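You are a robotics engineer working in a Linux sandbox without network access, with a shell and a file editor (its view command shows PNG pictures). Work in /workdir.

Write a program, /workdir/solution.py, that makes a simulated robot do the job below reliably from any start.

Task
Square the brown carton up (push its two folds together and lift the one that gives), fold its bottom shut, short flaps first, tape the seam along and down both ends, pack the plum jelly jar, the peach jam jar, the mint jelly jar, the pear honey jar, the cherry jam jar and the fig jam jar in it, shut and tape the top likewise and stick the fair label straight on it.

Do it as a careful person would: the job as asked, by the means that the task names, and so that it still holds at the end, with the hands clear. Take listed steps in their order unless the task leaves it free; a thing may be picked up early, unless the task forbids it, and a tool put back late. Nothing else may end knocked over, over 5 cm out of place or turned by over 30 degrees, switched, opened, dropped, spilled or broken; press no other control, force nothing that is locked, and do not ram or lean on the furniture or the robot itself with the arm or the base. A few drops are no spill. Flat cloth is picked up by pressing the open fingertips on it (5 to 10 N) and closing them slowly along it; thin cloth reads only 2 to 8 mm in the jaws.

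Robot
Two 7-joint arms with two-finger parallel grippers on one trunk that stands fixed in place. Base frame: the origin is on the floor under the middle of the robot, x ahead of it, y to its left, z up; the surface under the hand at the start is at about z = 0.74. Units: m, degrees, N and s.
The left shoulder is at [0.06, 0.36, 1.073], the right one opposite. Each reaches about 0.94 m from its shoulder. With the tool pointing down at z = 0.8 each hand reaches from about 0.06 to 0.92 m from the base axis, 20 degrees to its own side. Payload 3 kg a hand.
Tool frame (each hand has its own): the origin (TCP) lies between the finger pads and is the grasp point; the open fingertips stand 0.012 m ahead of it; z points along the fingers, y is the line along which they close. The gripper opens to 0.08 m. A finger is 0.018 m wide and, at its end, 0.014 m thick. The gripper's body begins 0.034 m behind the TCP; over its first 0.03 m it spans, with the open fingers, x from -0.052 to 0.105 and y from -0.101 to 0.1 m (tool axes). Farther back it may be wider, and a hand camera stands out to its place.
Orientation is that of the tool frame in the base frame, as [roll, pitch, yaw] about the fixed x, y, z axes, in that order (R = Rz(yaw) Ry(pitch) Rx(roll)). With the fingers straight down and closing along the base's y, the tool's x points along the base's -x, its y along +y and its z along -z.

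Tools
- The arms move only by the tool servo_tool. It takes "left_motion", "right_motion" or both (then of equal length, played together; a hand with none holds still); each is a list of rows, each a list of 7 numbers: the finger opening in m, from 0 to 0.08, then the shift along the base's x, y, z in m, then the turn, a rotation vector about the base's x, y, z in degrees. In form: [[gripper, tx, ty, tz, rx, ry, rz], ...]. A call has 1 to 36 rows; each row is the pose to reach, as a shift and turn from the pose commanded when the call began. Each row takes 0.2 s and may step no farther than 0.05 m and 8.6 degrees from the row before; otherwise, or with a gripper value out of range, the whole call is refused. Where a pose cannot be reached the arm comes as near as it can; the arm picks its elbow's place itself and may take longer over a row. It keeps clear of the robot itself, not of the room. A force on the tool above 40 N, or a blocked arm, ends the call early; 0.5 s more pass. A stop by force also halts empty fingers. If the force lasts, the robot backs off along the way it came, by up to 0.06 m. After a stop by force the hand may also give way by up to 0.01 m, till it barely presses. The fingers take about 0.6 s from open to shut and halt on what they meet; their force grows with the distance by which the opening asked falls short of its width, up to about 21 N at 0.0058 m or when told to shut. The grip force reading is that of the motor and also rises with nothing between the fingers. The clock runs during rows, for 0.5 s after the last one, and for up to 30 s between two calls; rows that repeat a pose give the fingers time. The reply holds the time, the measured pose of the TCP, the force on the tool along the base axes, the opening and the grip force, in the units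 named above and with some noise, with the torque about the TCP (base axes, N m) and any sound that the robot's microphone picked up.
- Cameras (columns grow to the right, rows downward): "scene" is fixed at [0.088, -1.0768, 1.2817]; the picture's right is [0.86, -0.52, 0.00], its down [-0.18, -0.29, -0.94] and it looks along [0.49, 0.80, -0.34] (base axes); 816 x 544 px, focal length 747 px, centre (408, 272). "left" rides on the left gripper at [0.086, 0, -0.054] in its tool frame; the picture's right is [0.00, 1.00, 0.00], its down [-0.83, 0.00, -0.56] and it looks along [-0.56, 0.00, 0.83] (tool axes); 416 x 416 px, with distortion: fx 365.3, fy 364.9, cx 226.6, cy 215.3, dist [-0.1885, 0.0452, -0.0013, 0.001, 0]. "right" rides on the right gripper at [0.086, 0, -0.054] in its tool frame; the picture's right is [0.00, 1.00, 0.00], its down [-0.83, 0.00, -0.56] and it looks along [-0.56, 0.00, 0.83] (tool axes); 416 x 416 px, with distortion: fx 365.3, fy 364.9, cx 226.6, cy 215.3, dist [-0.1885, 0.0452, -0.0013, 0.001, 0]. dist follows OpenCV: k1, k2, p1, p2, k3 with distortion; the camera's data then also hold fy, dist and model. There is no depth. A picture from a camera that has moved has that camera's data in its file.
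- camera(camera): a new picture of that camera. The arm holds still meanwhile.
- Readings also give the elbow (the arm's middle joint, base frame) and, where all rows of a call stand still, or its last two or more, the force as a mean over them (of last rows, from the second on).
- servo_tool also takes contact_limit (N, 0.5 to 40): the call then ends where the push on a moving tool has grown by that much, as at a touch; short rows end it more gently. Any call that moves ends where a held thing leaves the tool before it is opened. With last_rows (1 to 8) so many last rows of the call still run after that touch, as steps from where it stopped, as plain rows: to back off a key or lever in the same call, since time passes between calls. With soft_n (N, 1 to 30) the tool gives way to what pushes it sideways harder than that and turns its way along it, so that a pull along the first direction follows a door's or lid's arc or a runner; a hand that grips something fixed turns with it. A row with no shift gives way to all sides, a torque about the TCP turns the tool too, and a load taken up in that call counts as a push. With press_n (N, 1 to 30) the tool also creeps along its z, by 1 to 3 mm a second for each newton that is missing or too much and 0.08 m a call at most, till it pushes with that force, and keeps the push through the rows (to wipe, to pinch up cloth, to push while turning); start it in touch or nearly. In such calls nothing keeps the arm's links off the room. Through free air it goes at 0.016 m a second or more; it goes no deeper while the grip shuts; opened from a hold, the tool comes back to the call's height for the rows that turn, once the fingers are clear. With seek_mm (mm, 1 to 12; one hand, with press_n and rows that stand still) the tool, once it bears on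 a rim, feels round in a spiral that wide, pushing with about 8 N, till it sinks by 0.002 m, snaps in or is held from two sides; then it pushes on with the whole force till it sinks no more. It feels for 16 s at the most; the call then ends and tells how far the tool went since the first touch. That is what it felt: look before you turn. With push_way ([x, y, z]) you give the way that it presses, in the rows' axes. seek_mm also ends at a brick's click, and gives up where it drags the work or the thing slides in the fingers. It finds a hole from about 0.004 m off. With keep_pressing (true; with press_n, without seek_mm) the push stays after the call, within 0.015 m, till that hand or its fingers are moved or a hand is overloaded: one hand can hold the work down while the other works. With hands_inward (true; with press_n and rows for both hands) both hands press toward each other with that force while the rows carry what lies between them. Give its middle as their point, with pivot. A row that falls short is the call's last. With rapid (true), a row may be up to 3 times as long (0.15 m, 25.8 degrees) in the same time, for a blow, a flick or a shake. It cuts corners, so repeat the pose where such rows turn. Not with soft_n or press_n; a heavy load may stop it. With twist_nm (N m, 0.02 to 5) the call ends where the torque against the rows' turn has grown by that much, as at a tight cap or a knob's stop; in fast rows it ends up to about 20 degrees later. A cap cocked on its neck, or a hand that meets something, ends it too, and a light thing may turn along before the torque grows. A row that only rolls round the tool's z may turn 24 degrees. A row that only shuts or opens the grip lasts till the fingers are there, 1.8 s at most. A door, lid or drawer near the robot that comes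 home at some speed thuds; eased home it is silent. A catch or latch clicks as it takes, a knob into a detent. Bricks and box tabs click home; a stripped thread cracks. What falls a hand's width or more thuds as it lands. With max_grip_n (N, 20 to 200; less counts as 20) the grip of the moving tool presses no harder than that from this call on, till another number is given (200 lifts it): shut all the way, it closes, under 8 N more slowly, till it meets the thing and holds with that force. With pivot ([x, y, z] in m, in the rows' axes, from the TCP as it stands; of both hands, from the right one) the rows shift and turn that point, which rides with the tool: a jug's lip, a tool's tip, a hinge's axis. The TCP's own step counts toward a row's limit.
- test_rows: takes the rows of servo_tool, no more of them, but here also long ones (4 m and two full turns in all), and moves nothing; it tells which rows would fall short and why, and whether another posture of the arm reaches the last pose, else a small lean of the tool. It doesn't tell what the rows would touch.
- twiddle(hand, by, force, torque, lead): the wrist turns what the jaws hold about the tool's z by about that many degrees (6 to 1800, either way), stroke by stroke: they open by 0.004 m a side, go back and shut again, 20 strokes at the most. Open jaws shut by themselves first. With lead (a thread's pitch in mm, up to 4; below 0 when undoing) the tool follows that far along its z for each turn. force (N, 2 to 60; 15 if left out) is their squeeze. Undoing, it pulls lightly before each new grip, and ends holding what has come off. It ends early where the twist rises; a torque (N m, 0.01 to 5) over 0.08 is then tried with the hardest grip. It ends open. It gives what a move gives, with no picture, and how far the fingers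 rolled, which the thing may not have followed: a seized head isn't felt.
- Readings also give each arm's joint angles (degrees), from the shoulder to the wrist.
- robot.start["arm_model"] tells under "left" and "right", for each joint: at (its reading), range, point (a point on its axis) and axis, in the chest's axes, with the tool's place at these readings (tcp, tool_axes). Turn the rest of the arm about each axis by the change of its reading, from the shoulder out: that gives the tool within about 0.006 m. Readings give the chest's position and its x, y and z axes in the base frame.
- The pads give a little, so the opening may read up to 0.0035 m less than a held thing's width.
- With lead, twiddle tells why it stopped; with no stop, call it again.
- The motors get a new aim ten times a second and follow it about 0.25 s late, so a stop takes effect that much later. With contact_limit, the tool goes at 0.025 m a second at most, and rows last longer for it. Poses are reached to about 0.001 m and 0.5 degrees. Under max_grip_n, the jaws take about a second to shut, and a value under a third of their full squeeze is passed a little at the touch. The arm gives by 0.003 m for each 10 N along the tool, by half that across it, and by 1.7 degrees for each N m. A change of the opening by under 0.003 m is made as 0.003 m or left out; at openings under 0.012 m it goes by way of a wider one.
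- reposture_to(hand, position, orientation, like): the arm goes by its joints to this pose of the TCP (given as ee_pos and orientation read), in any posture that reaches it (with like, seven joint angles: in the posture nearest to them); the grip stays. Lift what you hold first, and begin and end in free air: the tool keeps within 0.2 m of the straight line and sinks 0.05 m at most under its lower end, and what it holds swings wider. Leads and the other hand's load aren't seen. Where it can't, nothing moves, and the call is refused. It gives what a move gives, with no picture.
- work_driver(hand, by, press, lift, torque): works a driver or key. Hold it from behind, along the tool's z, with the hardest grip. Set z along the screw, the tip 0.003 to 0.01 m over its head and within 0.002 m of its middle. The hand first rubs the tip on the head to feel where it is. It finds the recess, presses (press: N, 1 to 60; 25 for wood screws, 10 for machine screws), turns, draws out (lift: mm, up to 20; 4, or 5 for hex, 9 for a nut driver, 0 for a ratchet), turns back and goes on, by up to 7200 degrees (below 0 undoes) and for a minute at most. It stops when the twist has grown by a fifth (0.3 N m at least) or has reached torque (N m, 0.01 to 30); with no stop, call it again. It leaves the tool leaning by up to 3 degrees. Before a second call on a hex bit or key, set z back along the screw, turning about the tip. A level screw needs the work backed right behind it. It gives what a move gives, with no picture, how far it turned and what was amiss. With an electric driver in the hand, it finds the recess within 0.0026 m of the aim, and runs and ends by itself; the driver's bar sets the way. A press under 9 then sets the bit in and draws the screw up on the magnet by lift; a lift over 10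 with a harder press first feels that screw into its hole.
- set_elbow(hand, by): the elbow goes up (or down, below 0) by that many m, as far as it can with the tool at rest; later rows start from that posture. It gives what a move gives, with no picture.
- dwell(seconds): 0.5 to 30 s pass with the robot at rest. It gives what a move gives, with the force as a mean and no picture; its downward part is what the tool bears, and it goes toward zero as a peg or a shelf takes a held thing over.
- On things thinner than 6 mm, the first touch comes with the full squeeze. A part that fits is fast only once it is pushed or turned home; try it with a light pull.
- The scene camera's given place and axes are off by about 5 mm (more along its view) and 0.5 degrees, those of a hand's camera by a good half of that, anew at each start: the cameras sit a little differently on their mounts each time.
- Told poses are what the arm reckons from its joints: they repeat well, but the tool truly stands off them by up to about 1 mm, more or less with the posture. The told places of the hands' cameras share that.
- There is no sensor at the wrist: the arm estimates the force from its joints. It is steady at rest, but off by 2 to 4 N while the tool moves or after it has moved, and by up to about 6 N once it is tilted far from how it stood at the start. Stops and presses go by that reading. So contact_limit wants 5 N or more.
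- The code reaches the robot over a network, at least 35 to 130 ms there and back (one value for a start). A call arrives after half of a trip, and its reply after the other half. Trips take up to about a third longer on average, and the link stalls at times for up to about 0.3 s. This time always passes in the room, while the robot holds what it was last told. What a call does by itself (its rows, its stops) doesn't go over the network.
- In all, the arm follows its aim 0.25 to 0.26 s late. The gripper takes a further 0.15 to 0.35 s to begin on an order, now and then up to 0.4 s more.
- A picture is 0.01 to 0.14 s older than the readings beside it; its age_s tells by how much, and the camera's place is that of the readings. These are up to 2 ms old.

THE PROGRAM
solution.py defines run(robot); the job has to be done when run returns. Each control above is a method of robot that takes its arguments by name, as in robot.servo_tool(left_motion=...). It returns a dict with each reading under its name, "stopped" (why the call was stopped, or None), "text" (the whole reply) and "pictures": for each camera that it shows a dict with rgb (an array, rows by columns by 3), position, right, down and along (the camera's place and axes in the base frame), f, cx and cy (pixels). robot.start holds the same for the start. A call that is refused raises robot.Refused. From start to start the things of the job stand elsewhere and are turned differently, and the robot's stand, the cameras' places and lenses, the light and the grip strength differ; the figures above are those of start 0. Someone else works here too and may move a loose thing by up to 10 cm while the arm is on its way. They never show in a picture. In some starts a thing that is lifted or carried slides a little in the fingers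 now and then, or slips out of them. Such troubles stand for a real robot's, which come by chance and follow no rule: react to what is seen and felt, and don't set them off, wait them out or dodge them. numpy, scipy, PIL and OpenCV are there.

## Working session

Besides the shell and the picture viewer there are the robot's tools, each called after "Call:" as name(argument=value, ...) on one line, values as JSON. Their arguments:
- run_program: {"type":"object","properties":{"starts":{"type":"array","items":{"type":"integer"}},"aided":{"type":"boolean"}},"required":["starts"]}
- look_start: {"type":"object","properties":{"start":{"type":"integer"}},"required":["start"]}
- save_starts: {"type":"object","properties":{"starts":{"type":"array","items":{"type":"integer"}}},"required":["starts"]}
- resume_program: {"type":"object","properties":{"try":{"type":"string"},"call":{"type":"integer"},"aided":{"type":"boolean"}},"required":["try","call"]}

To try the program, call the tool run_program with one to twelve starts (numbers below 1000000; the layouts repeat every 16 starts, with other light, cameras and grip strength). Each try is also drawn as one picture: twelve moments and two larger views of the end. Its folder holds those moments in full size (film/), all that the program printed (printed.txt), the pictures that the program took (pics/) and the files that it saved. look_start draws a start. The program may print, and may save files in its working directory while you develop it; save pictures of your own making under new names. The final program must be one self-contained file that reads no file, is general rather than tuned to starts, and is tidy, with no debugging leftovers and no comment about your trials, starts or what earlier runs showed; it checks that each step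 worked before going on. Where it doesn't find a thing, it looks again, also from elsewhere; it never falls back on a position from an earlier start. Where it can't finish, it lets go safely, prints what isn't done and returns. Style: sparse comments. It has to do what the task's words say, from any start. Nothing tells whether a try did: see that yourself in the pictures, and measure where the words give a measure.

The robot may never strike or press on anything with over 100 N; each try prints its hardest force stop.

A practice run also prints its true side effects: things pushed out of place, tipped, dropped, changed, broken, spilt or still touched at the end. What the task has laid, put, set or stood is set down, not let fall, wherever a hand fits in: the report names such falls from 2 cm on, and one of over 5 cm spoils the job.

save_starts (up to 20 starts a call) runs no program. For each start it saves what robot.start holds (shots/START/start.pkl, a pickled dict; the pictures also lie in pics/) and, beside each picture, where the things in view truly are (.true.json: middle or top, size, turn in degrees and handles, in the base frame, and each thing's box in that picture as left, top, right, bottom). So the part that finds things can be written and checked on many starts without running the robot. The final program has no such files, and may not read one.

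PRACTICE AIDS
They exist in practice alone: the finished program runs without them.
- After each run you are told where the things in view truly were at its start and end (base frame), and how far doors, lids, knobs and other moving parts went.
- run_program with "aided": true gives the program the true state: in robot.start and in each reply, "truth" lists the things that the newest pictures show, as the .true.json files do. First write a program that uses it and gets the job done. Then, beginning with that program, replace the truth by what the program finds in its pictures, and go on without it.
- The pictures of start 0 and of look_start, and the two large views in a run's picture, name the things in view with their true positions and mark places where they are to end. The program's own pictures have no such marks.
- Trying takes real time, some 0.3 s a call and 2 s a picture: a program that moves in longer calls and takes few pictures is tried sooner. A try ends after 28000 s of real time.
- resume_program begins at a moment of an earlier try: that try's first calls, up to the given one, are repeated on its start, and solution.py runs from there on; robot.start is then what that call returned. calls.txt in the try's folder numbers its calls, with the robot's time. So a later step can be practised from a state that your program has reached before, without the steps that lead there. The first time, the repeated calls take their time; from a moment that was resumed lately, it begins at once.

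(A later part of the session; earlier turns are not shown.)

```bash
cd /workdir; sed -n 1,330p src/f_job.py
```

```text
# ---------------------------------------------------------------- the job

# Where the carton is worked on (x, y, yaw), chosen so that both arms reach all round it.
FLAT_PLACE = vec(0.70, -0.05, -90)
WORK_PLACE = vec(0.68, -0.10, -8)
LANDING_PLACE = vec(0.68, -0.18, -8)
SHOULDER = {"left": vec(0.06, 0.36), "right": vec(0.06, -0.36)}
ASIDE = {"left": vec(0.58, 0.32, 1.1), "right": vec(0.58, -0.45, 1.1)}
PARKING = {"left": ((0.76, 0.68, 0.60), (0.52, 0.555)), "right": ((0.745, 0.67, 0.595), (-0.72, -0.755))}
# Plum, peach, mint, pear, cherry, fig.
JAMS = np.array([(0.39, 0.31, 0.30), (0.57, 0.32, 0.11), (0.26, 0.53, 0.21),
                 (0.45, 0.39, 0.15), (0.62, 0.22, 0.16), (0.49, 0.33, 0.18)])
# Hand, l, n and the hand's yaw for which its fingers fit between the jars.
SLOTS = (("left", 0, -0.038, 90), ("left", 0, 0.038, 90), ("left", -0.056, -0.028, 132),
         ("right", -0.056, 0.028, 228), ("right", 0.056, 0.028, 132), ("right", 0.056, -0.028, 228))
NEUTRAL = {"left": (5, 10, 5, 105, 0, 60, -20), "right": (0, 5, 5, 110, 0, 60, -20)}
FLAP_POSTURE = (67, 31, -25, 121, -125, 51, 74)
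SQUEEZE_POSTURE = {"left": (2, 60, 15, 78, 70, 78, -135), "right": (-25, 40, 28, 119, 92, 60, -158)}
LABEL_POSTURE = (-52, 64, 56, 110, -115, 32, -25)
LYING_SPREAD, STANDING_SPREAD = (0.015, 0.015, 5, 12), (0.015, 0.015, 5, 3, 8, 8, 8, 8)


def need(condition, trouble):
    if not condition:
        raise Failed(trouble)


class Job(Arms):
    def __init__(self, robot):
        super().__init__(robot)
        self.held = {}
        self.lying = self.standing = self.gun = self.gun_home = self.label = self.spots = self.views = None
        self.peeled = self.nipped = False

    def attempt(self, action, *arguments, **options):
        try:
            action(*arguments, **options)
        except (Failed, self.robot.Refused):
            pass

    def holds(self, h):
        return h in self.held and self.opening(h) > 0.001 and not self.grip[h]

    def let_go(self):
        """Puts down what the hands hold and takes them up and away."""
        for h in ("right", "left"):
            self.wait(0.5)
            for _ in range(3):
                if self.holds(h):
                    self.attempt(self.go, h, raised(self.aim[h], 0.1), step=0.03)
                    self.attempt(self.put_down, h, *self.held[h])
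            if self.holds(h):
                self.attempt(self.lower, h, raised(self.aim[h], -0.3), 10)
            self.held.pop(h, None)
            p, R = self.aim[h]
            opening = 0.0 if h == "left" and self.nipped else max(self.grip[h], min(self.opening(h) + 0.015, 0.08))
            self.attempt(self.go, h, (p, R, opening), (p - 0.05 * R[:, 2],))
            self.attempt(self.go, h, raised(self.aim[h], np.clip(1.08 - self.aim[h][0][2], 0, 0.25)))
        for h in HANDS:
            self.attempt(self.reposture, h, (ASIDE[h], DOWN), NEUTRAL[h])

    def put_down(self, h, pose, height, opening, slow=0.02):
        self.go(h, raised(pose, height), raised(pose, slow), step=0.04)
        self.set_down(h, pose, min(height, 0.15), opening, 10)

    def set_down(self, h, pose, height, opening, limit):
        need(self.lower(h, pose, limit) < 0.018, "something is in the way")
        self.go(h, (None, None, opening))
        self.held.pop(h)
        self.go(h, raised(self.aim[h], 0.025), step=0.0125)
        self.go(h, raised(pose, height))

    # ------------------------------------------------------------ looking

    def scan(self, h):
        """Views of the hand's side of the table from more and more places."""
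        for x, y, z in ((0.6, 0.3, 1.16), (0.6, 0.5, 1.16), (0.6, 0.12, 1.16), (0.7, 0.35, 1.1), (0.52, 0.4, 1.1)):
            self.go(h, (vec(x, SIDE[h] * y - 0.05, z), DOWN, 0.08))
            yield self.look(h)

    def search(self, h, finder, name):
        for view in self.scan(h):
            found = finder(view)
            if found is not None:
                return found
        raise Failed(f"the {name} isn't in sight")

    def survey_jars(self, count):
        """Lids of the jars that stand on the table, from left to right."""
        lids = []
        for views in zip(*map(self.scan, HANDS)):
            for lid in [lid for view in views for lid in find_lids(view)]:
                inside = self.standing is not None and apart(lid, self.standing) < 0.11
                if not inside and all(apart(lid, other) > 0.03 for other in lids):
                    lids.append(lid)
            if len(lids) >= count:
                return sorted(lids, key=lambda lid: -lid[1])
        raise Failed("not all jars are in sight")

    def overlook(self, point):
        """Both cameras look at the point from the robot's side, and again from elsewhere if asked."""
        for yaw, distance in ((125, 0.48), (100, 0.55), (145, 0.58)):
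            self.both(lambda h: [(*looking_at(point, SIDE[h] * yaw, distance), 0.08)])
            yield [self.look(h) for h in HANDS]

    def see_sleeve(self, *corners):
        middle = vec(0.7, -0.1, TABLE + 0.04) if self.lying is None else Sleeve(self.lying).at(0, -0.05, 0.05)
        for views in self.overlook(middle):
            if corners:
                guesses = [np.r_[self.lying[:3], corner] for corner in corners]
                found = find_carton(views, lying_shape, guesses, LYING_SPREAD)
            else:
                found = find_flat_carton(views)
            if found is not None:
                self.lying = found
                return Sleeve(found)
        raise Failed("the carton isn't in sight")

    def see_box(self, upright, *flaps):
        """flaps: pairs of angles that the short and the long upper flaps may have."""
        guesses = [np.r_[self.standing[:3], 90, short, short, long, long] for short, long in flaps]
        for views in self.overlook(vec(*self.standing[:2], rim_height(upright) - 0.025)):
            found = find_carton(views, lambda p: standing_shape(p, upright), guesses, STANDING_SPREAD)
            if found is not None:
                self.standing, self.views = found, views
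                return Box(found, upright)
        raise Failed("the carton isn't in sight")

    # ------------------------------------------------------------ jars

    def jar_grip(self, h, lid, near):
        """Yaw at which the fingers keep clear of the things near, and the tilt that a far jar needs."""
        x, y = lid[:2] - SHOULDER[h]
        tilt, outward = np.clip(300 * (math.hypot(x, y) - 0.765), 0, 42), math.degrees(math.atan2(y, x))
        turns = range(-90, 91, 15) if tilt < 8 else range(-30, 31, 15)
        yaw = max((outward + a for a in turns), key=lambda a: min(
            0.018, *(room(lid + s * heading(a + 90), near) for s in (0.044, -0.044))) - 1e-5 * abs(a - outward))
        return yaw, turn(Y, -tilt) @ DOWN

    def take_jar(self, h, lid, R, depth):
        back = 0.06 * R[:, 2] * (1, 1, 0)
        self.go(h, (lid + 0.13 * Z - back, R, 0.074), (lid + (0.06 + np.linalg.norm(back)) * Z - back,))
        seen = lid_centre(self.look(h), lid)
        need(seen is not None and apart(seen, lid) < 0.013, "a jar isn't where it was")
        seen -= back / 0.04 * np.clip(apart(seen, SHOULDER[h]) - 0.893, 0, 0.009)
        self.go(h, (seen + 0.022 * Z,), step=0.025)
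        self.go(h, (seen - depth * Z,), contact_limit=12)
        width = self.shut(h)
        self.held[h] = ((seen - depth * Z, R), 0.12, 0.074)
        need(0.046 < width < 0.056, "the fingers missed a jar")
        return width

    def park_jars(self):
        """Makes room round the carton."""
        lids = self.survey_jars(6)
        self.label = self.search("left", find_label, "label")
        self.gun = self.search("right", find_gun, "tape gun")
        if self.spots is None:
            rows = {h: [[vec(x, y, LID) for x in xs] for y in ys] for h, (xs, ys) in PARKING.items()}
            self.spots = {h: max(rows[h], key=lambda row: min(0.07, *(room(p, self.fixtures()) for p in row))) for h in HANDS}
        self.park("left", lids[:3])
        self.park("right", lids[3:])

    def fixtures(self):
        return feeder_shape(self.label) + gun_shape(self.gun)

    def park(self, h, lids):
        """Moves the jars that are off the hand's parking spots on to free ones; returns where all of them stand."""
        lids = sorted(lids, key=lambda lid: lid[0])
        for k, lid in enumerate(lids):
            if all(apart(lid, spot) > 0.015 for spot in self.spots[h]):
                others = [drum(other, 0.026, 0) for other in lids if other is not lid]
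                yaw, R = self.jar_grip(h, lid, self.fixtures() + others)
                self.take_jar(h, lid, turn(Z, yaw) @ R, 0.007)
                lids[k] = max(self.spots[h], key=lambda spot: min(room(spot, others), 0.04))
                self.go(h, raised(self.aim[h], 0.1))
                self.put_down(h, (lids[k] - 0.0065 * Z, R), 0.1, 0.074)
        return lids

    def calibrate(self):
        """Finds how the hand cameras sit by looking at the parked jars from several sides."""
        sightings = {h: [] for h in HANDS}
        for yaw, distance in ((180, 0.22), (110, 0.24), (120, 0.45), (180, 0.45), (230, 0.42), (235, 0.24)):
            self.both(lambda h: [(*looking_at(self.spots[h][1], SIDE[h] * yaw, distance), 0.08)])
            for h in HANDS:
                view = self.look(h)
                seen = [lid_centre(view, spot) for spot in self.spots[h]]
                sightings[h] += [(view, k, view.project(lid)) for k, lid in enumerate(seen) if lid is not None]
        self.both(lambda h: [raised(self.aim[h], 0.1), (ASIDE[h], DOWN)])
        for h in HANDS:
            need(len(sightings[h]) >= 10, "the parked jars aren't in sight")
            self.mount[h], misfit = camera_mount(sightings[h], self.spots[h])
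            need(misfit < 5, "the views of the parked jars don't agree")

    def empty_slots(self):
        box = self.see_box(True, (-60, -65))
        self.both(lambda h: [(ASIDE[h], DOWN)])
        return box, [slot for slot in SLOTS if all(lid_centre(view, box.lid(*slot[1:3])) is None for view in self.views)]

    def pack(self):
        box, slots = self.empty_slots()
        for lid, (h, l, n, yaw) in zip(self.name_jars(slots), slots):
            other = HANDS[h == "left"]
            if apart(self.aim[other][0], box.origin) < 0.33:
                self.go(other, (ASIDE[other], DOWN))
            width = self.take_jar(h, lid, DOWN, 0.003)
            self.go(h, raised(self.aim[h], 0.15))
            place = box.lid(l, n) - 0.003 * Z, tool(-Z, heading(box.yaw + yaw))
            self.put_down(h, place, 0.15, width + 0.007, slow=0.075)
        need(not self.empty_slots()[1], "not all jars stand in the carton")

    def name_jars(self, slots):
        """Lids of the jars that are still to pack in the order of the list, each hand's by their colours."""
        lids, ordered = self.survey_jars(len(slots)), []
        for h, jams in zip(HANDS, (JAMS[:3], JAMS[3:])):
            own = self.park(h, lids[len(ordered):][:sum(slot[0] == h for slot in slots)])
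            if len(own) > 1:
                self.go(h, looking_at(np.mean(own, 0) - 0.03 * Z, SIDE[h] * 120, 0.3))
                view = self.look(h)
                colours = np.array([jam_colour(view, lid) for lid in own])
                order = min(permutations(range(len(own))), key=lambda o: np.sum((colours[list(o)] - jams[-len(own):]) ** 2))
                own = [own[k] for k in order]
            ordered += own
        return ordered

    # ------------------------------------------------------------ squaring up

    def slide_flat(self):
        """Both hands press on the flat carton and slide it to where they reach its folds."""
        for press in (0.003, 0.003, 0.004, 0.005, 0.005):
            sleeve = self.see_sleeve()
            if same_place(self.lying, FLAT_PLACE, 0.012, 4):
                return sleeve
            way = [Sleeve(p) for p in np.linspace(self.lying, np.r_[FLAT_PLACE, 2], 7)]
            self.both(lambda h: [sleeve.on_flat(h, -0.15), sleeve.on_flat(h, -0.02)])
            self.both(lambda h: [sleeve.on_flat(h, -0.004)], step=0.008)
            self.both(lambda h: [sleeve.on_flat(h, press)], step=0.0015)
            self.both(lambda h: [place.on_flat(h, press) for place in way[1:]], step=0.008, deg=3)
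            self.both(lambda h: [way[-1].on_flat(h, -0.1)])
            self.lying = np.r_[FLAT_PLACE, 2]
        raise Failed("the flat carton doesn't slide")

    def open_folds(self, sleeve):
        def folds(gap, up=0.0):
            return {"left": [raised(sleeve.left_fold(gap), up)], "right": [raised(sleeve.right_fold(gap), up)]}

        self.move(folds(0.01, 0.1))
        self.move(folds(0.006, 0.012), step=0.025)
        self.move(folds(0.005), step=0.002)
        self.move(folds(-0.005), step=0.003)
        lifts = ((3, 6), (6, 6), (12, 6), (20, 10), (30, 20), (40, 28), (50, 36), (60, 44))
        self.move({"left": [sleeve.left_fold(-0.0075, tilt) for _, tilt in lifts],
                   "right": [sleeve.right_fold(-0.0075, corner) for corner, _ in lifts]}, step=0.005, deg=4)
        self.wait(2)
        self.go("right", *[sleeve.right_fold(0.0004 * (60 - a) - 0.0075, a) for a in (50, 40, 30, 20)], step=0.015)
        clear = sleeve.right_fold(0.025, 20)
        self.move({"left": [raised(sleeve.left_fold(0.008, 44), 0.01), raised(sleeve.left_fold(0.03, 20), 0.2)],
                   "right": [clear, raised(clear, 0.15)]})

    def overbend(self, sleeve, seconds):
        """Bends the corners well past square, since the card springs back."""
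        waiting = sleeve.at(-0.17, 0.12, 0.22), turn(Y, -20) @ DOWN, 0.07
        beside = sleeve.right_wall(sleeve.corner - 3, 0.012)
        self.move({"left": [waiting], "right": [raised(beside, 0.2)]})
        self.move({"left": [sleeve.lower_flap(0.04, 0.03), sleeve.lower_flap(0, 0.005)], "right": [beside]}, step=0.035)
        self.go("left", sleeve.lower_flap(0, -0.006), step=0.004)
        self.go("right", *map(sleeve.right_wall, sweep(sleeve.corner, 135.5, 5)))
        self.wait(seconds)
        self.go("right", *map(sleeve.right_wall, sweep(135.5, 63, 5)), raised(sleeve.right_wall(63, 0.01), 0.12))
        self.go("left", sleeve.lower_flap(0, 0.01), sleeve.lower_flap(0.06, 0.04), step=0.02)
        self.go("left", waiting)

    def square(self):
        if self.lying is None or self.see_sleeve(2, 25, 90, 50, 70).corner < 12:
            self.open_folds(self.slide_flat())
            need(self.see_sleeve(25, 2, 40).corner >= 12, "the folds didn't give")
        for seconds in (12, 18, 25):
            if self.lying[3] > 87:
                return
            self.overbend(Sleeve(self.lying), seconds)
            self.see_sleeve(90, 70)
        need(self.lying[3] > 84, "the carton springs back from square")

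    def has_stood_up(self):
        """After a mishap the tube may lie or stand."""
        views = next(self.overlook(vec(*WORK_PLACE[:2], TABLE + 0.09)))
        lying = find_carton(views, lying_shape, [self.lying], LYING_SPREAD)
        standing = find_carton(views, standing_shape, [np.r_[WORK_PLACE, 90, 0, 0, 0, 0]], STANDING_SPREAD)
        if standing is None or (lying is not None and overlap(views, lying_shape(lying)) > overlap(views, standing_shape(standing))):
            return False
        self.standing = standing
        return True

    def stand_up(self):
        """Stands the tube on its top flaps, so that the bottom can be shut from above."""
        if self.standing is not None and self.has_stood_up():
            return
        sleeve = self.see_sleeve(90)
        hold, goal = sleeve.upper_flap(), Box(WORK_PLACE, False).pinch()
        ready = hold[0] - 0.1 * hold[1][:, 2], hold[1]
        self.move({"left": [(vec(0.48, 0.18, 1.1), turn(Y, -30) @ DOWN, 0.06)],
                   "right": [looking_at(sleeve.at(0, -0.02, 0.06), -100, 0.55)]})
        self.reposture("left", raised(ready, 0.18), FLAP_POSTURE)
        self.go("left", ready, step=0.03)
        seen = find_carton([self.look("right")], lying_shape, [self.lying], LYING_SPREAD)
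        need(seen is None or same_place(seen, self.lying, 0.008, 3), "the carton isn't where it was")
        self.move({"left": [hold], "right": [(ASIDE["right"], DOWN)]}, step=0.03)
        self.carry_by_flap([raised(hold[:2], 0.125), raised(goal, 0.06)], goal)
        self.reposture("left", looking_at(goal[0] - 0.08 * Z, 125, 0.48), NEUTRAL["left"])
        need(self.has_stood_up(), "the carton doesn't stand")

    def carry_by_flap(self, way, goal):
        need(0.001 < self.shut("left") < 0.007, "the fingers missed the flap")
        self.held["left"], self.standing = (goal, 0.06, 0.05), WORK_PLACE
        self.go("left", *way, raised(goal, 0.015), step=0.018, deg=5)
        self.set_down("left", goal, 0.09, 0.05, 7)

    def settle(self, upright, *flaps):
        """Lifts the carton to the work place by a flap that still stands up, if it is off it."""
        for _ in range(4):
            box = self.see_box(upright, *flaps)
            if same_place(self.standing, WORK_PLACE, 0.009, 3) or abs(self.standing[6]) > 12:
                return box
            hold, goal = box.pinch(0.05), Box(WORK_PLACE, upright).pinch()
            self.move({"left": [raised(hold, 0.08)], "right": [(ASIDE["right"], DOWN)]})
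            self.go("left", hold, step=0.025)
            self.carry_by_flap([raised(hold[:2], 0.015)], goal)
        raise Failed("the carton doesn't stay at the work place")
```

```bash
cd /workdir; sed -n 331,640p src/f_job.py; cat dev/dbg.py
```

```text
    # ------------------------------------------------------------ flaps

    def fold_short(self):
        box = self.settle(False, (0, 0), (50, 0), (90, 0))
        self.both(lambda h: [raised(box.push_short(h, 0, 0.01), 0.04)])
        self.both(lambda h: [box.push_short(h, 0, 0.01)] + [box.push_short(h, a) for a in sweep(0, 120)], step=0.015)
        self.both(lambda h: [(vec(*self.aim[h][0][:2], box.origin[2] - 0.038),)], step=0.004)
        self.wait(9)
        # The pads would drag the carton up by a flap that hangs down, so they first give way along its arc.
        self.both(lambda h: [(self.aim[h][0] + 0.015 * SIDE[h] * box.l + 0.01 * Z,)], step=0.004)
        self.both(lambda h: [raised(self.aim[h], 0.105)], step=0.02)
        self.see_box(False, (90, 0), (50, 0), (0, 0))
        need(min(self.standing[4:6]) > 65, "the short flaps have sprung back")

    def fold_long(self):
        box = self.settle(False, (90, 0), (90, 50))
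        self.both(lambda h: [raised(box.push_long(h, 0, 0.01), 0.07), box.push_long(h, 0, 0.01)])
        self.both(lambda h: [box.push_long(h, a) for a in sweep(0, 84)], step=0.015, contact_limit=16)
        self.both(lambda h: [box.push_long(h, 92)], step=0.004)
        self.wait(7)
        self.both(lambda h: [box.push_long(h, a) for a in sweep(92, 45)] + [raised(box.push_long(h, 45, 0.01), 0.1)])
        self.see_box(False, (90, 50), (90, 0))
        need(min(self.standing[6:]) > 28, "the long flaps have sprung back")

    def bottom_is_up(self):
        box = self.see_box(False, (90, 90))
        seam = np.vstack([view.along(box.at(-0.09, 0, 0), box.at(0.09, 0, 0)) for view in self.views])
        return (is_tape(seam) & (seam[:, 0] > 0.75)).mean() > 0.5

    def turn_over(self):
        """Both hands squeeze the long walls and roll the carton end over end."""
        if not self.bottom_is_up():
            return
        box, goal = Box(self.standing, False), Box(LANDING_PLACE, True)
        low, high = 0.1, 0.17
        end = HIGH + FLAP + BOARD / 2 - low
        for h in HANDS:
            self.go(h, (box.at(-0.03, 0.2 * SIDE[h], 0.2),))
            self.reposture(h, box.squeeze(h, 0, 0.34, 0.08), SQUEEZE_POSTURE[h])
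        self.both(lambda h: [box.squeeze(h, 0, low + 0.01, 0.04), box.squeeze(h, 0, low, 0.008)], step=0.03)
        self.both(lambda h: [box.squeeze(h, 0, low, -0.004)], step=0.003)
        self.both(lambda h: [box.squeeze(h, 0, high, -0.004)], step=0.015)
        self.both(lambda h: [box.squeeze(h, roll, high, -0.004) for roll in sweep(0, 180, 6)])
        self.both(lambda h: [goal.squeeze(h, 180, z, -0.004) for z in (0.15, end + 0.012)], step=0.015, deg=3)
        self.both(lambda h: [goal.squeeze(h, 180, end + 0.001, -0.004), goal.squeeze(h, 180, end + 0.003, 0.007)], step=0.004)
        self.both(lambda h: [goal.squeeze(h, 180, end + 0.05, 0.015), goal.squeeze(h, 180, 0.32, 0.08)], step=0.035)
        self.standing = LANDING_PLACE
        for h in HANDS:
            self.reposture(h, looking_at(goal.origin, SIDE[h] * 125, 0.48), NEUTRAL[h])
        need(not self.bottom_is_up(), "the carton hasn't turned over")

    def spread_flaps(self):
        """Bends the top flaps outward, out of the hands' way."""
        box = self.settle(True, (0, 0), (0, -65), (-60, -65))
        for pose, angle in ((box.spread_long, -118), (box.spread_short, -110)):
            self.both(lambda h: [raised(pose(h, 0, 0.008), 0.07)])
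            self.both(lambda h: [pose(h, 0, 0.008)] + [pose(h, a) for a in sweep(0, angle)], step=0.018)
            self.wait(6)
            self.both(lambda h: [pose(h, a) for a in sweep(angle, -55, 10)] + [raised(pose(h, -55), 0.12)])
        self.see_box(True, (-60, -65), (0, -65), (0, 0))
        need(max(self.standing[4:]) < -40, "the top flaps don't stay open")

    def shut_top(self):
        """The left hand keeps both short flaps down until the first long flap lies over them."""
        box = self.see_box(True, (-60, -65), (55, -65), (80, 38))
        if min(self.standing[6:]) > 28:
            return
        start = min(*self.standing[4:6], 0) - 2
        self.both(lambda h: [raised(box.pull_short(h, start, 0.012), 0.12)])
        self.both(lambda h: [box.pull_short(h, start, 0.012)], step=0.02)
        self.both(lambda h: [box.pull_short(h, a) for a in sweep(start, 40)], step=0.015)
        self.move({"left": [box.pull_short("left", max(a - 28, 40)) for a in sweep(40, 126)],
                   "right": [box.pull_short("right", min(a, 97)) for a in sweep(40, 126)]}, step=0.015)
        for h, angle, reached in (("right", self.standing[7] - 2, 65), ("left", self.standing[6] - 2, -24)):
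            p, out, beside = self.aim[h][0], SIDE[h] * box.n, box.push_long(h, angle, 0.014)
            self.go(h, (p + 0.03 * Z + 0.012 * out,), (p + 0.09 * Z + 0.08 * out,), raised(beside, 0.08), beside)
            self.go(h, *[box.push_long(h, a) for a in sweep(angle, reached)], step=0.015)
        self.go("right", *[box.push_long("right", a) for a in sweep(65, 91)], step=0.015)
        self.go("left", *[box.push_long("left", a) for a in sweep(-24, 90)], step=0.015)
        self.wait(7)
        self.both(lambda h: [box.push_long(h, a) for a in sweep(90, 34, 14)] + [raised(box.push_long(h, 34, 0.02), 0.08)])
        self.see_box(True, (80, 38), (55, 0), (55, -65))
        need(min(self.standing[6:]) > 28, "the top flaps have sprung back")

    # ------------------------------------------------------------ tape

    def hover_over_gun(self):
        for _ in range(4):
            above = gun_hold(self.gun)[0]
            self.go("right", (above + 0.25 * Z, turn(Z, self.gun[2]) @ DOWN, 0.04), (above + 0.17 * Z,))
            expected, seen = self.gun, find_gun(self.look("right"))
            self.gun = self.search("right", find_gun, "tape gun") if seen is None else seen
            if seen is not None and same_place(seen, expected, 0.004, 2):
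                return
        raise Failed("the tape gun isn't seen clearly")

    def take_gun(self):
        self.hover_over_gun()
        hold = gun_hold(self.gun)
        self.go("right", raised(hold, 0.04))
        self.go("right", hold, step=0.005, contact_limit=15)
        need(0.019 < self.shut("right") < 0.025, "the fingers missed the gun's handle")
        if self.gun_home is None:
            self.gun_home = self.gun
        self.gun = self.gun_home
        self.held["right"] = (raised(gun_hold(self.gun), 0.001), 0.15, 0.038)
        self.go("right", raised(hold, 0.15), step=0.03)

    def put_gun_back(self):
        if not self.holds("right"):
            self.take_gun()
        self.put_down("right", *self.held["right"])
        self.gun_home = None

    def press_until(self, sound, pose, depths, box, limit):
        """Presses the gun on an end wall, step by step, until the sound comes or the push has grown to the limit."""
        before = self.force("right")
        for depth in depths:
            self.go("right", pose(depth), step=0.005)
            if sound in self.heard or abs((self.force("right") - before) @ box.l) > limit:
                return depth
        return None

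    def is_taped(self, box):
        """Looks along the seam from both ends."""
        for h, way, yaw in (("left", -1, 160), ("right", 1, -30)):
            before = self.aim[h]
            self.go(h, looking_at(box.at(way * HALF_L, 0, -0.01), box.yaw + yaw, 0.185))
            view = self.look(h)
            self.go(h, before)
            seam = [view.along(box.at(0, n, 0), box.at(way * 0.104, n, 0)) for n in (-0.012, 0.012)]
            wall = view.along(box.at(way * HALF_L, 0, -0.002), box.at(way * HALF_L, 0, -0.038))
            if min(is_tape(line).mean() for line in seam + [wall]) < 0.9:
                return False
        return True

    def tape(self, upright):
        for strip in range(3):
            box = self.see_box(upright, (90, 90), (90, 55), (80, 38))
            if min(self.standing[6:]) > 65 and self.is_taped(box):
                break
            need(strip < 2, "the tape doesn't cover the seam and both ends")
            self.lay_tape(box)
        if self.gun_home is not None:
            self.put_gun_back()

    def lay_tape(self, box):
        end, top, first, low = HALF_L + ROLLER, BOARD / 2 + ROLLER, -0.034, -0.04
        self.move({"left": [raised(box.clamp(30), 0.08)], "right": [(ASIDE["right"], DOWN)]})
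        self.go("left", box.clamp(30, -0.008), step=0.025)
        for angle in (45, 60, 75):
            self.go("left", box.clamp(angle), step=0.005)
        self.go("left", box.clamp(90), box.clamp(90, 0.006), step=0.004)
        self.take_gun()

        self.go("right", box.roller(end + 0.02, 0.09, 14), step=0.04, deg=7)
        self.go("right", box.roller(end + 0.01, 0, 14), box.roller(end + 0.007, first, 14), step=0.02)
        depth = self.press_until("rip", lambda d: box.roller(end - d, first, 14), np.arange(0.002, 0.024, 0.003), box, 8)
        need(depth is not None, "the tape doesn't take on the far end")
        self.go("right", *[box.roller(end - depth - 0.003, z, swing) for z, swing in ((first, 14), (low, 14), (-0.006, 16))],
                step=0.005)
        self.go("right", box.roller(end - 0.002, -0.004, 14), box.roller(end - 0.002, top + 0.006, 14),
                box.roller(0.096, top + 0.006, 5), step=0.005, deg=4)
        hanging = self.force("right")[2]
        self.go("right", box.roller(0.096, top - 0.003, 5), step=0.003)
        top += np.clip((self.force("right")[2] - hanging - 13) / 2500, -0.006, 0.006)
        self.go("right", box.roller(0.05, top - 0.003, 0), step=0.008)
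        need(self.opening("right") < 0.0245, "the gun has turned in the fingers")

        self.go("left", raised(self.aim["left"], 0.03), box.steady(0.03), box.steady(0.004))
        self.go("left", box.steady(-0.007), step=0.004)
        self.go("right", *[box.roller(l, top - 0.003, swing) for l, swing in ((0, 0), (-0.05, 5), (-0.09, 15), (-0.105, 20))],
                step=0.008, deg=3)
        self.go("right", box.roller(-0.106, top + 0.005, 22), box.roller(-end - 0.008, top + 0.002, 45),
                box.roller(-end - 0.008, -0.008, 76), step=0.008, deg=5)
        self.go("left", box.steady(-0.007, 8), deg=5)
        depth = self.press_until("rip", lambda d: box.roller(d - end, -0.008, 76), np.arange(-0.002, 0.017, 0.003), box, 4.5)
        need(depth is not None, "the tape doesn't take on the near end")
        self.go("right", box.roller(depth + 0.003 - end, low, 76), step=0.004)
        self.go("right", box.roller(depth - 0.003 - end, low, 60), box.roller(depth - 0.003 - end, low, 40), deg=4)
        if "snap" not in self.heard:
            self.press_until("snap", lambda d: box.roller(depth + d - end, low, 38), np.arange(-0.001, 0.014, 0.002), box, 9)
        self.go("right", box.roller(-end - 0.03, low, 40), step=0.01)
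        p, R = box.roller(-end - 0.03, 0, 34)
        self.go("right", (p - 0.13 * box.n, R), (vec(0.52, -0.4, box.origin[2] + 0.24),), step=0.03)
        self.go("left", box.steady(0.03, 8), box.steady(0.16, 8))
        self.put_gun_back()

    # ------------------------------------------------------------ label

    def peel_label(self):
        self.both(lambda h: [looking_at(vec(*self.label[:2], LABEL_Z), 180, 0.26) if h == "left" else (ASIDE[h], DOWN)])
        seen = find_label(self.look("left"))
        if seen is None and self.peeled:
            return
        self.label = self.search("left", find_label, "label") if seen is None else seen
        ahead, self.peeled = heading(self.label[2]), True

        def at(along, up, pitch, opening=None):
            return nip(vec(*self.label[:2], LABEL_Z + up) + along * ahead, ahead, pitch, opening)

        self.go("left", (at(-0.1, 0.24, 40)[0], None, 0.03))
        self.reposture("left", at(-0.04, 0.17, 40), LABEL_POSTURE)
        self.go("left", at(-0.08, 0.07, 40), step=0.03)
        self.go("left", at(-0.063, 0.019, 40), at(-0.032, -0.003, 40), at(-0.032, 0.012, 40), step=0.012)
        self.shut("left")
        self.nipped = True
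        self.go("left", at(-0.033, 0.018, 42), at(-0.03, 0.03, 45), at(-0.018, 0.058, 45), step=0.005)
        self.go("left", at(-0.023, 0.1, 45), step=0.01)
        self.go("left", at(-0.04, 0.14, 45))

    def held_label(self, box):
        """How the label sits in the left hand, as the right camera sees it over the carton."""
        hover = nip(box.at(-0.009, LABEL_N, 0.087), box.l, 40, 0.0)
        if angle_between(self.aim["left"][1], hover[1]) > 60:
            self.reposture("left", raised(hover, 0.15), LABEL_POSTURE)
        self.go("left", raised(hover, 0.035), hover, step=0.03, deg=6)
        for yaw in (-70, -50):
            self.go("right", (*looking_at(box.at(0.02, LABEL_N, 0.055), box.yaw + yaw, 0.25), 0.08))
            seat = best_fit([self.look("right")], lambda p: held_label_shape(p, self.pose("left")),
                            [(0, 0, 0, 8), (0.012, 0, 15, 8), (0.012, 0, -15, 8)], (0.01, 0.008, 10, 3), 0.55, paperness)
            if seat is not None:
                return seat
        return None

    def lay_label(self, box, seat):
        """Lays it far end first; the right hand holds it down while the left finger comes off the glue."""
        def at(along, up, opening=None):
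            p, R, _ = nip(box.at(along, LABEL_N, BOARD / 2 + up), box.l, 40)
            straight = R @ turn(Y, -seat[2])
            return p - 0.002 * R[:, 2] - straight @ vec(seat[1], 0, max(seat[0], -0.004)), straight, opening

        self.go("left", at(-0.009, 0.08), at(-0.009, 0.07))
        self.go("left", at(-0.015, 0.055), at(-0.022, 0.042), at(-0.028, 0.029), at(-0.031, 0.019), step=0.005)
        self.go("right", box.pin_label(0.1), box.pin_label(0.02))
        self.go("right", box.pin_label(-0.0035), step=0.004)
        self.nipped = False
        self.go("left", at(-0.031, 0.022, 0.008), (), ())
        self.go("left", at(-0.047, 0.027), at(-0.066, 0.034), step=0.004)
        self.move({"left": [at(-0.09, 0.1), at(-0.09, 0.2)], "right": [box.pin_label(0.06), (ASIDE["right"], DOWN)]})
        self.reposture("left", (ASIDE["left"], DOWN), NEUTRAL["left"])

    def laid_label(self, box):
        for yaw, distance in ((180, 0.28), (230, 0.34)):
            self.go("right", (*looking_at(box.at(0, LABEL_N, 0), box.yaw + yaw, distance), 0.08))
            label = find_label(self.look("right"), box.origin[2] + BOARD / 2)
            if label is not None and apart(label, box.origin) < 0.1:
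                return label
        return None

    def stick_label(self):
        box, label = Box(self.standing, True), None
        if not self.nipped:
            box = self.see_box(True, (90, 90))
            self.both(lambda h: [(ASIDE[h], DOWN)])
            label = self.laid_label(box) if self.peeled else None
            if label is None:
                self.peel_label()
        if label is None:
            seat = self.held_label(box)
            self.nipped = seat is not None
            need(self.nipped, "the label isn't in the fingers")
            self.lay_label(box, seat)
            label = self.laid_label(box)
            need(label is not None, "the label isn't on the carton")
        self.press_label(label, box.origin[2] + BOARD / 2)
        need(abs(label[2] - box.yaw) < 4, "the label is askew")

    def press_label(self, label, top):
        for opening in (0.04, 0.0):
            presses = [(vec(*label[:2], top + 0.012) + along * heading(label[2]), turn(Z, label[2]) @ DOWN, opening)
                       for along in (0.0375, 0.0125, -0.0125, -0.0375)]
            self.go("right", raised(presses[0], 0.02), (), ())
            self.go("right", *[raised(press, z) for press in presses for z in (0.008, -0.0035, -0.0035, -0.0035, 0.008)], step=0.007)
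        self.go("right", raised(self.aim["right"], 0.1), (ASIDE["right"], DOWN, 0.08))


# What is done, how, and how often it may be tried.
STEPS = (("making room round the carton", Job.park_jars, 12),
         ("checking the hand cameras", Job.calibrate, 3),
         ("squaring the carton", Job.square, 4),
         ("standing it bottom up", Job.stand_up, 5),
         ("folding the short bottom flaps", Job.fold_short, 4),
         ("folding the long bottom flaps", Job.fold_long, 3),
         ("taping the bottom", lambda job: job.tape(False), 5),
         ("turning the carton over", Job.turn_over, 3),
         ("opening the top", Job.spread_flaps, 4),
         ("packing the jars", Job.pack, 12),
         ("shutting the top", Job.shut_top, 3),
         ("taping the top", lambda job: job.tape(True), 5),
         ("sticking the label on", Job.stick_label, 4))


def run(robot):
    job = Job(robot)
    for number, (name, step, tries) in enumerate(STEPS):
        for _ in range(tries):
            try:
                step(job)
                break
            except (Failed, robot.Refused) as trouble:
                print(f"Trouble in {name}: {trouble}")
                job.let_go()
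        else:
            print("Not done: " + ", ".join(entry[0] for entry in STEPS[number:]))
            return


# ================================================================ development wrapper
import sys as _sys, pickle as _pickle, base64 as _b64, time as _time, json as _json
from PIL import Image as _Image
np.set_printoptions(precision=4, suppress=True, linewidth=250)
_D = dict(calls=0, truth={}, job=None, figs=0, t0=_time.time())
def log(*a):
    with open("log.txt", "a") as f: print(*a, file=f)
class _Proxy:
    def __init__(s, r): s._r = r; s.start = r.start; s.Refused = r.Refused
    def __getattr__(s, name):
        def call(**kw):
            _D['calls'] += 1
            try: rep = getattr(s._r, name)(**kw)
            except s._r.Refused as e: log('  #%d REFUSED' % _D['calls'], name, e); raise
            _D['fresh'] = {t["name"].replace("brown carton ", "").replace("brown ", ""): t for t in rep.get("truth", [])}
            _D['truth'].update(_D['fresh'])
            if name != 'camera':
                f = _sys._getframe(1); where = []
                while f and f.f_code.co_name != 'run':
                    if f.f_code.co_name not in ('move', 'go', 'both', '<lambda>', 'call'): where.append('%s:%d' % (f.f_code.co_name, f.f_lineno))
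                    f = f.f_back
                out = '#%d %.0fs %s' % (_D['calls'], rep.get('time', 0), '<'.join(where[:2]))
                for h in HANDS:
                    if h + '_ee_pos' in rep and (h + '_motion' in kw or kw.get('hand') == h or name == 'dwell'):
                        q = np.array(rep[h + '_joint angles']); m = np.minimum(q - [-164, -99, -164, 25, -164, -33, -209], [164, 99, 164, 174, 164, 179, 119] - q)
                        out += ' | %s %s F%s o%.4f m%d/%d' % (h[0], np.round(rep[h + '_ee_pos'], 3).tolist(), np.round(rep[h + '_ft_force']).astype(int).tolist(), rep[h + '_opening'], m.min(), m.argmin() + 1)
                        if m.min() < 12 or name == 'reposture_to' or 'lay_tape' in out: out += ' q' + str(q.round().astype(int).tolist())
                log(out.replace(', ', ','), _short(_D['fresh']))
                _watch(rep)
                for l in rep.get('text', '').split('\n'):
                    if l and not l.startswith(("stops so", "time", "left_", "right_", "chest", "left joints", "right joints")): log('    TEXT', l[:250])
            return rep
        return call
def _watch(rep):
    seen = _D.setdefault('seen', {}); inhand = _D.setdefault('inhand', {})
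    for n, t in _D['fresh'].items():
        if not (n.endswith('jar') or n in ('red tape gun', 'label feeder')): continue
        c = np.array(t['centre']); holder = None
        for h in HANDS:
            if 0.015 < rep[h + '_opening'] < 0.056 and rep[h + '_finger_force'] > 8 and np.linalg.norm(c - rep[h + '_ee_pos']) < (0.07 if 'gun' in n else 0.04): holder = h
        if holder:
            R = Rotation.from_euler('xyz', rep[holder + '_orientation'], degrees=True).as_matrix(); rel = R.T @ (c - rep[holder + '_ee_pos'])
            if n in inhand and np.linalg.norm(rel - inhand[n]) > 0.003: log('    SLID', n, ((rel - inhand[n]) * 1000).round(1)); inhand[n] = rel
            inhand.setdefault(n, rel); seen[n] = c
        else:
            inhand.pop(n, None)
            if n in seen and np.linalg.norm(c - seen[n]) > 0.006: log('    MOVED', n, seen[n], '->', c, t['yaw'], t['tilt']); seen[n] = c
            seen.setdefault(n, c)
def _short(T):
    c = T.get('carton'); s = ' C%s %s/%s' % (c['centre'], c['yaw'], c['tilt']) if c else ''
    return (s + ' ' + ' '.join(''.join(w[0] for w in n.split()) + ':%.0f' % t['now'] for n, t in sorted(T.items()) if 'now' in t)).replace(', ', ',')
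def _overlay(v, solids, feature):
    im = cv2.resize(np.clip(v.rgb * 140, 0, 255).astype(np.uint8), None, fx=1.5, fy=1.5, interpolation=cv2.INTER_CUBIC)
    r, uv, n = outline(v, solids)
    if len(uv):
        for p, g in zip(uv, nearest_edges(v, uv, n, 3, feature)):
            cv2.circle(im, tuple(np.round((p + 0.5) * 1.5 - 0.5).astype(int).tolist()), 1, (255, 0, 255) if not np.isfinite(g) else (0, 255, 255) if abs(g) < 0.8 else (255, 255, 0) if g > 0 else (0, 0, 255), -1)
    return im
def best_fit(views, shape, guesses, spread, least, feature=warmth):
    fits = [fit_outline(views, shape, guess, spread, feature) for guess in guesses]
    numbers, share, sd = max(fits, key=lambda fit: fit[1] + 0.06 * (fit is fits[0]), default=(None, 0, None))
    if numbers is not None:
        T = _D['truth']; err = ''
        if feature is paperness: err = 'held %s' % numbers
        elif shape is lying_shape and 'carton' in T: err = 'err %s' % ((numbers[:2] - T['carton']['centre'][:2]) * 1000).round(1) + ' dyaw %.1f' % (numbers[2] - T['carton']['yaw'])
        elif len(numbers) == 8 and 'carton' in T:
            wall = numbers[:2] - 0.0743 * heading(numbers[2] + numbers[3])[:2]
            err = 'err %s' % ((wall - T['carton']['centre'][:2]) * 1000).round(1) + ' dyaw %.1f' % nearest_turn(numbers[2] - T['carton']['yaw'], 0, 180)
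        elif feature is whiteness and 'fair label' in T: err = 'err %s' % ((numbers[:2] - T['fair label']['centre'][:2]) * 1000).round(1) + ' dyaw %.1f' % (numbers[2] - 90 - T['fair label']['yaw'])
        elif feature is warmth and 'red tape gun' in T:
            g = T['red tape gun']; err = 'err %s' % ((numbers[:2] + (turn(Z, numbers[2]) @ vec(0.068, 0.015, 0))[:2] - g['centre'][:2]) * 1000).round(1) + ' dyaw %.1f' % (numbers[2] - g['yaw'])
        log('  FIT@%d' % _D['calls'], numbers[:2], numbers[2:].round(1), 'share', [round(float(f[1]), 2) for f in fits], 'sd', (sd[:2] * 1000).round(1), sd[2:].round(1), err, _short(T) if shape is not gun_shape and len(numbers) > 3 else '')
        _Image.fromarray(np.hstack([_overlay(v, shape(numbers), feature) for v in views])).save('fit%03d.jpg' % _D['calls'], quality=88)
    return numbers if share >= least else None
_mount0 = camera_mount
def camera_mount(sightings, lids):
    r = _mount0(sightings, lids); log('  MOUNT', len(sightings), (r[0][:3] * 1000).round(1), np.degrees(r[0][3:]).round(2), round(r[1], 2)); return r
_KEEP = ('aim', 'grip', 'gain', 'mount', 'held', 'lying', 'standing', 'gun', 'gun_home', 'label', 'spots', 'peeled', 'nipped')
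def run(robot):
    robot = _Proxy(robot); job = _D['job'] = Job(robot)
    if RESUME:
        st = _pickle.loads(_b64.b64decode(RESUME)); _D['calls'] = st.pop('calls')
        for k, v in st.items(): setattr(job, k, v)
    for number, (name, step, tries) in list(enumerate(STEPS + (('end', None, 0),)))[FIRST:LAST + 2]:
        if number > FIRST:
            job.wait(0.5)
            _pickle.dump(dict({k: getattr(job, k) for k in _KEEP if hasattr(job, k)}, calls=_D['calls']), open('state%02d.pkl' % number, 'wb'))
        log('=== STEP %d %s, after call %d, real %.0f s' % (number, name, _D['calls'], _time.time() - _D['t0']))
        if number > LAST or step is None: break
        for attempt in range(min(tries, TRIES)):
            try:
                step(job); break
            except (Failed, robot.Refused) as trouble:
                log('!!! TROUBLE in %s: %s' % (name, trouble)); print('trouble %d: %s' % (number, str(trouble)[:100]))
                job.let_go()
                if attempt == min(tries, TRIES) - 1: return
        if number in HOOKS: HOOKS[number](job)
HOOKS = {}
```

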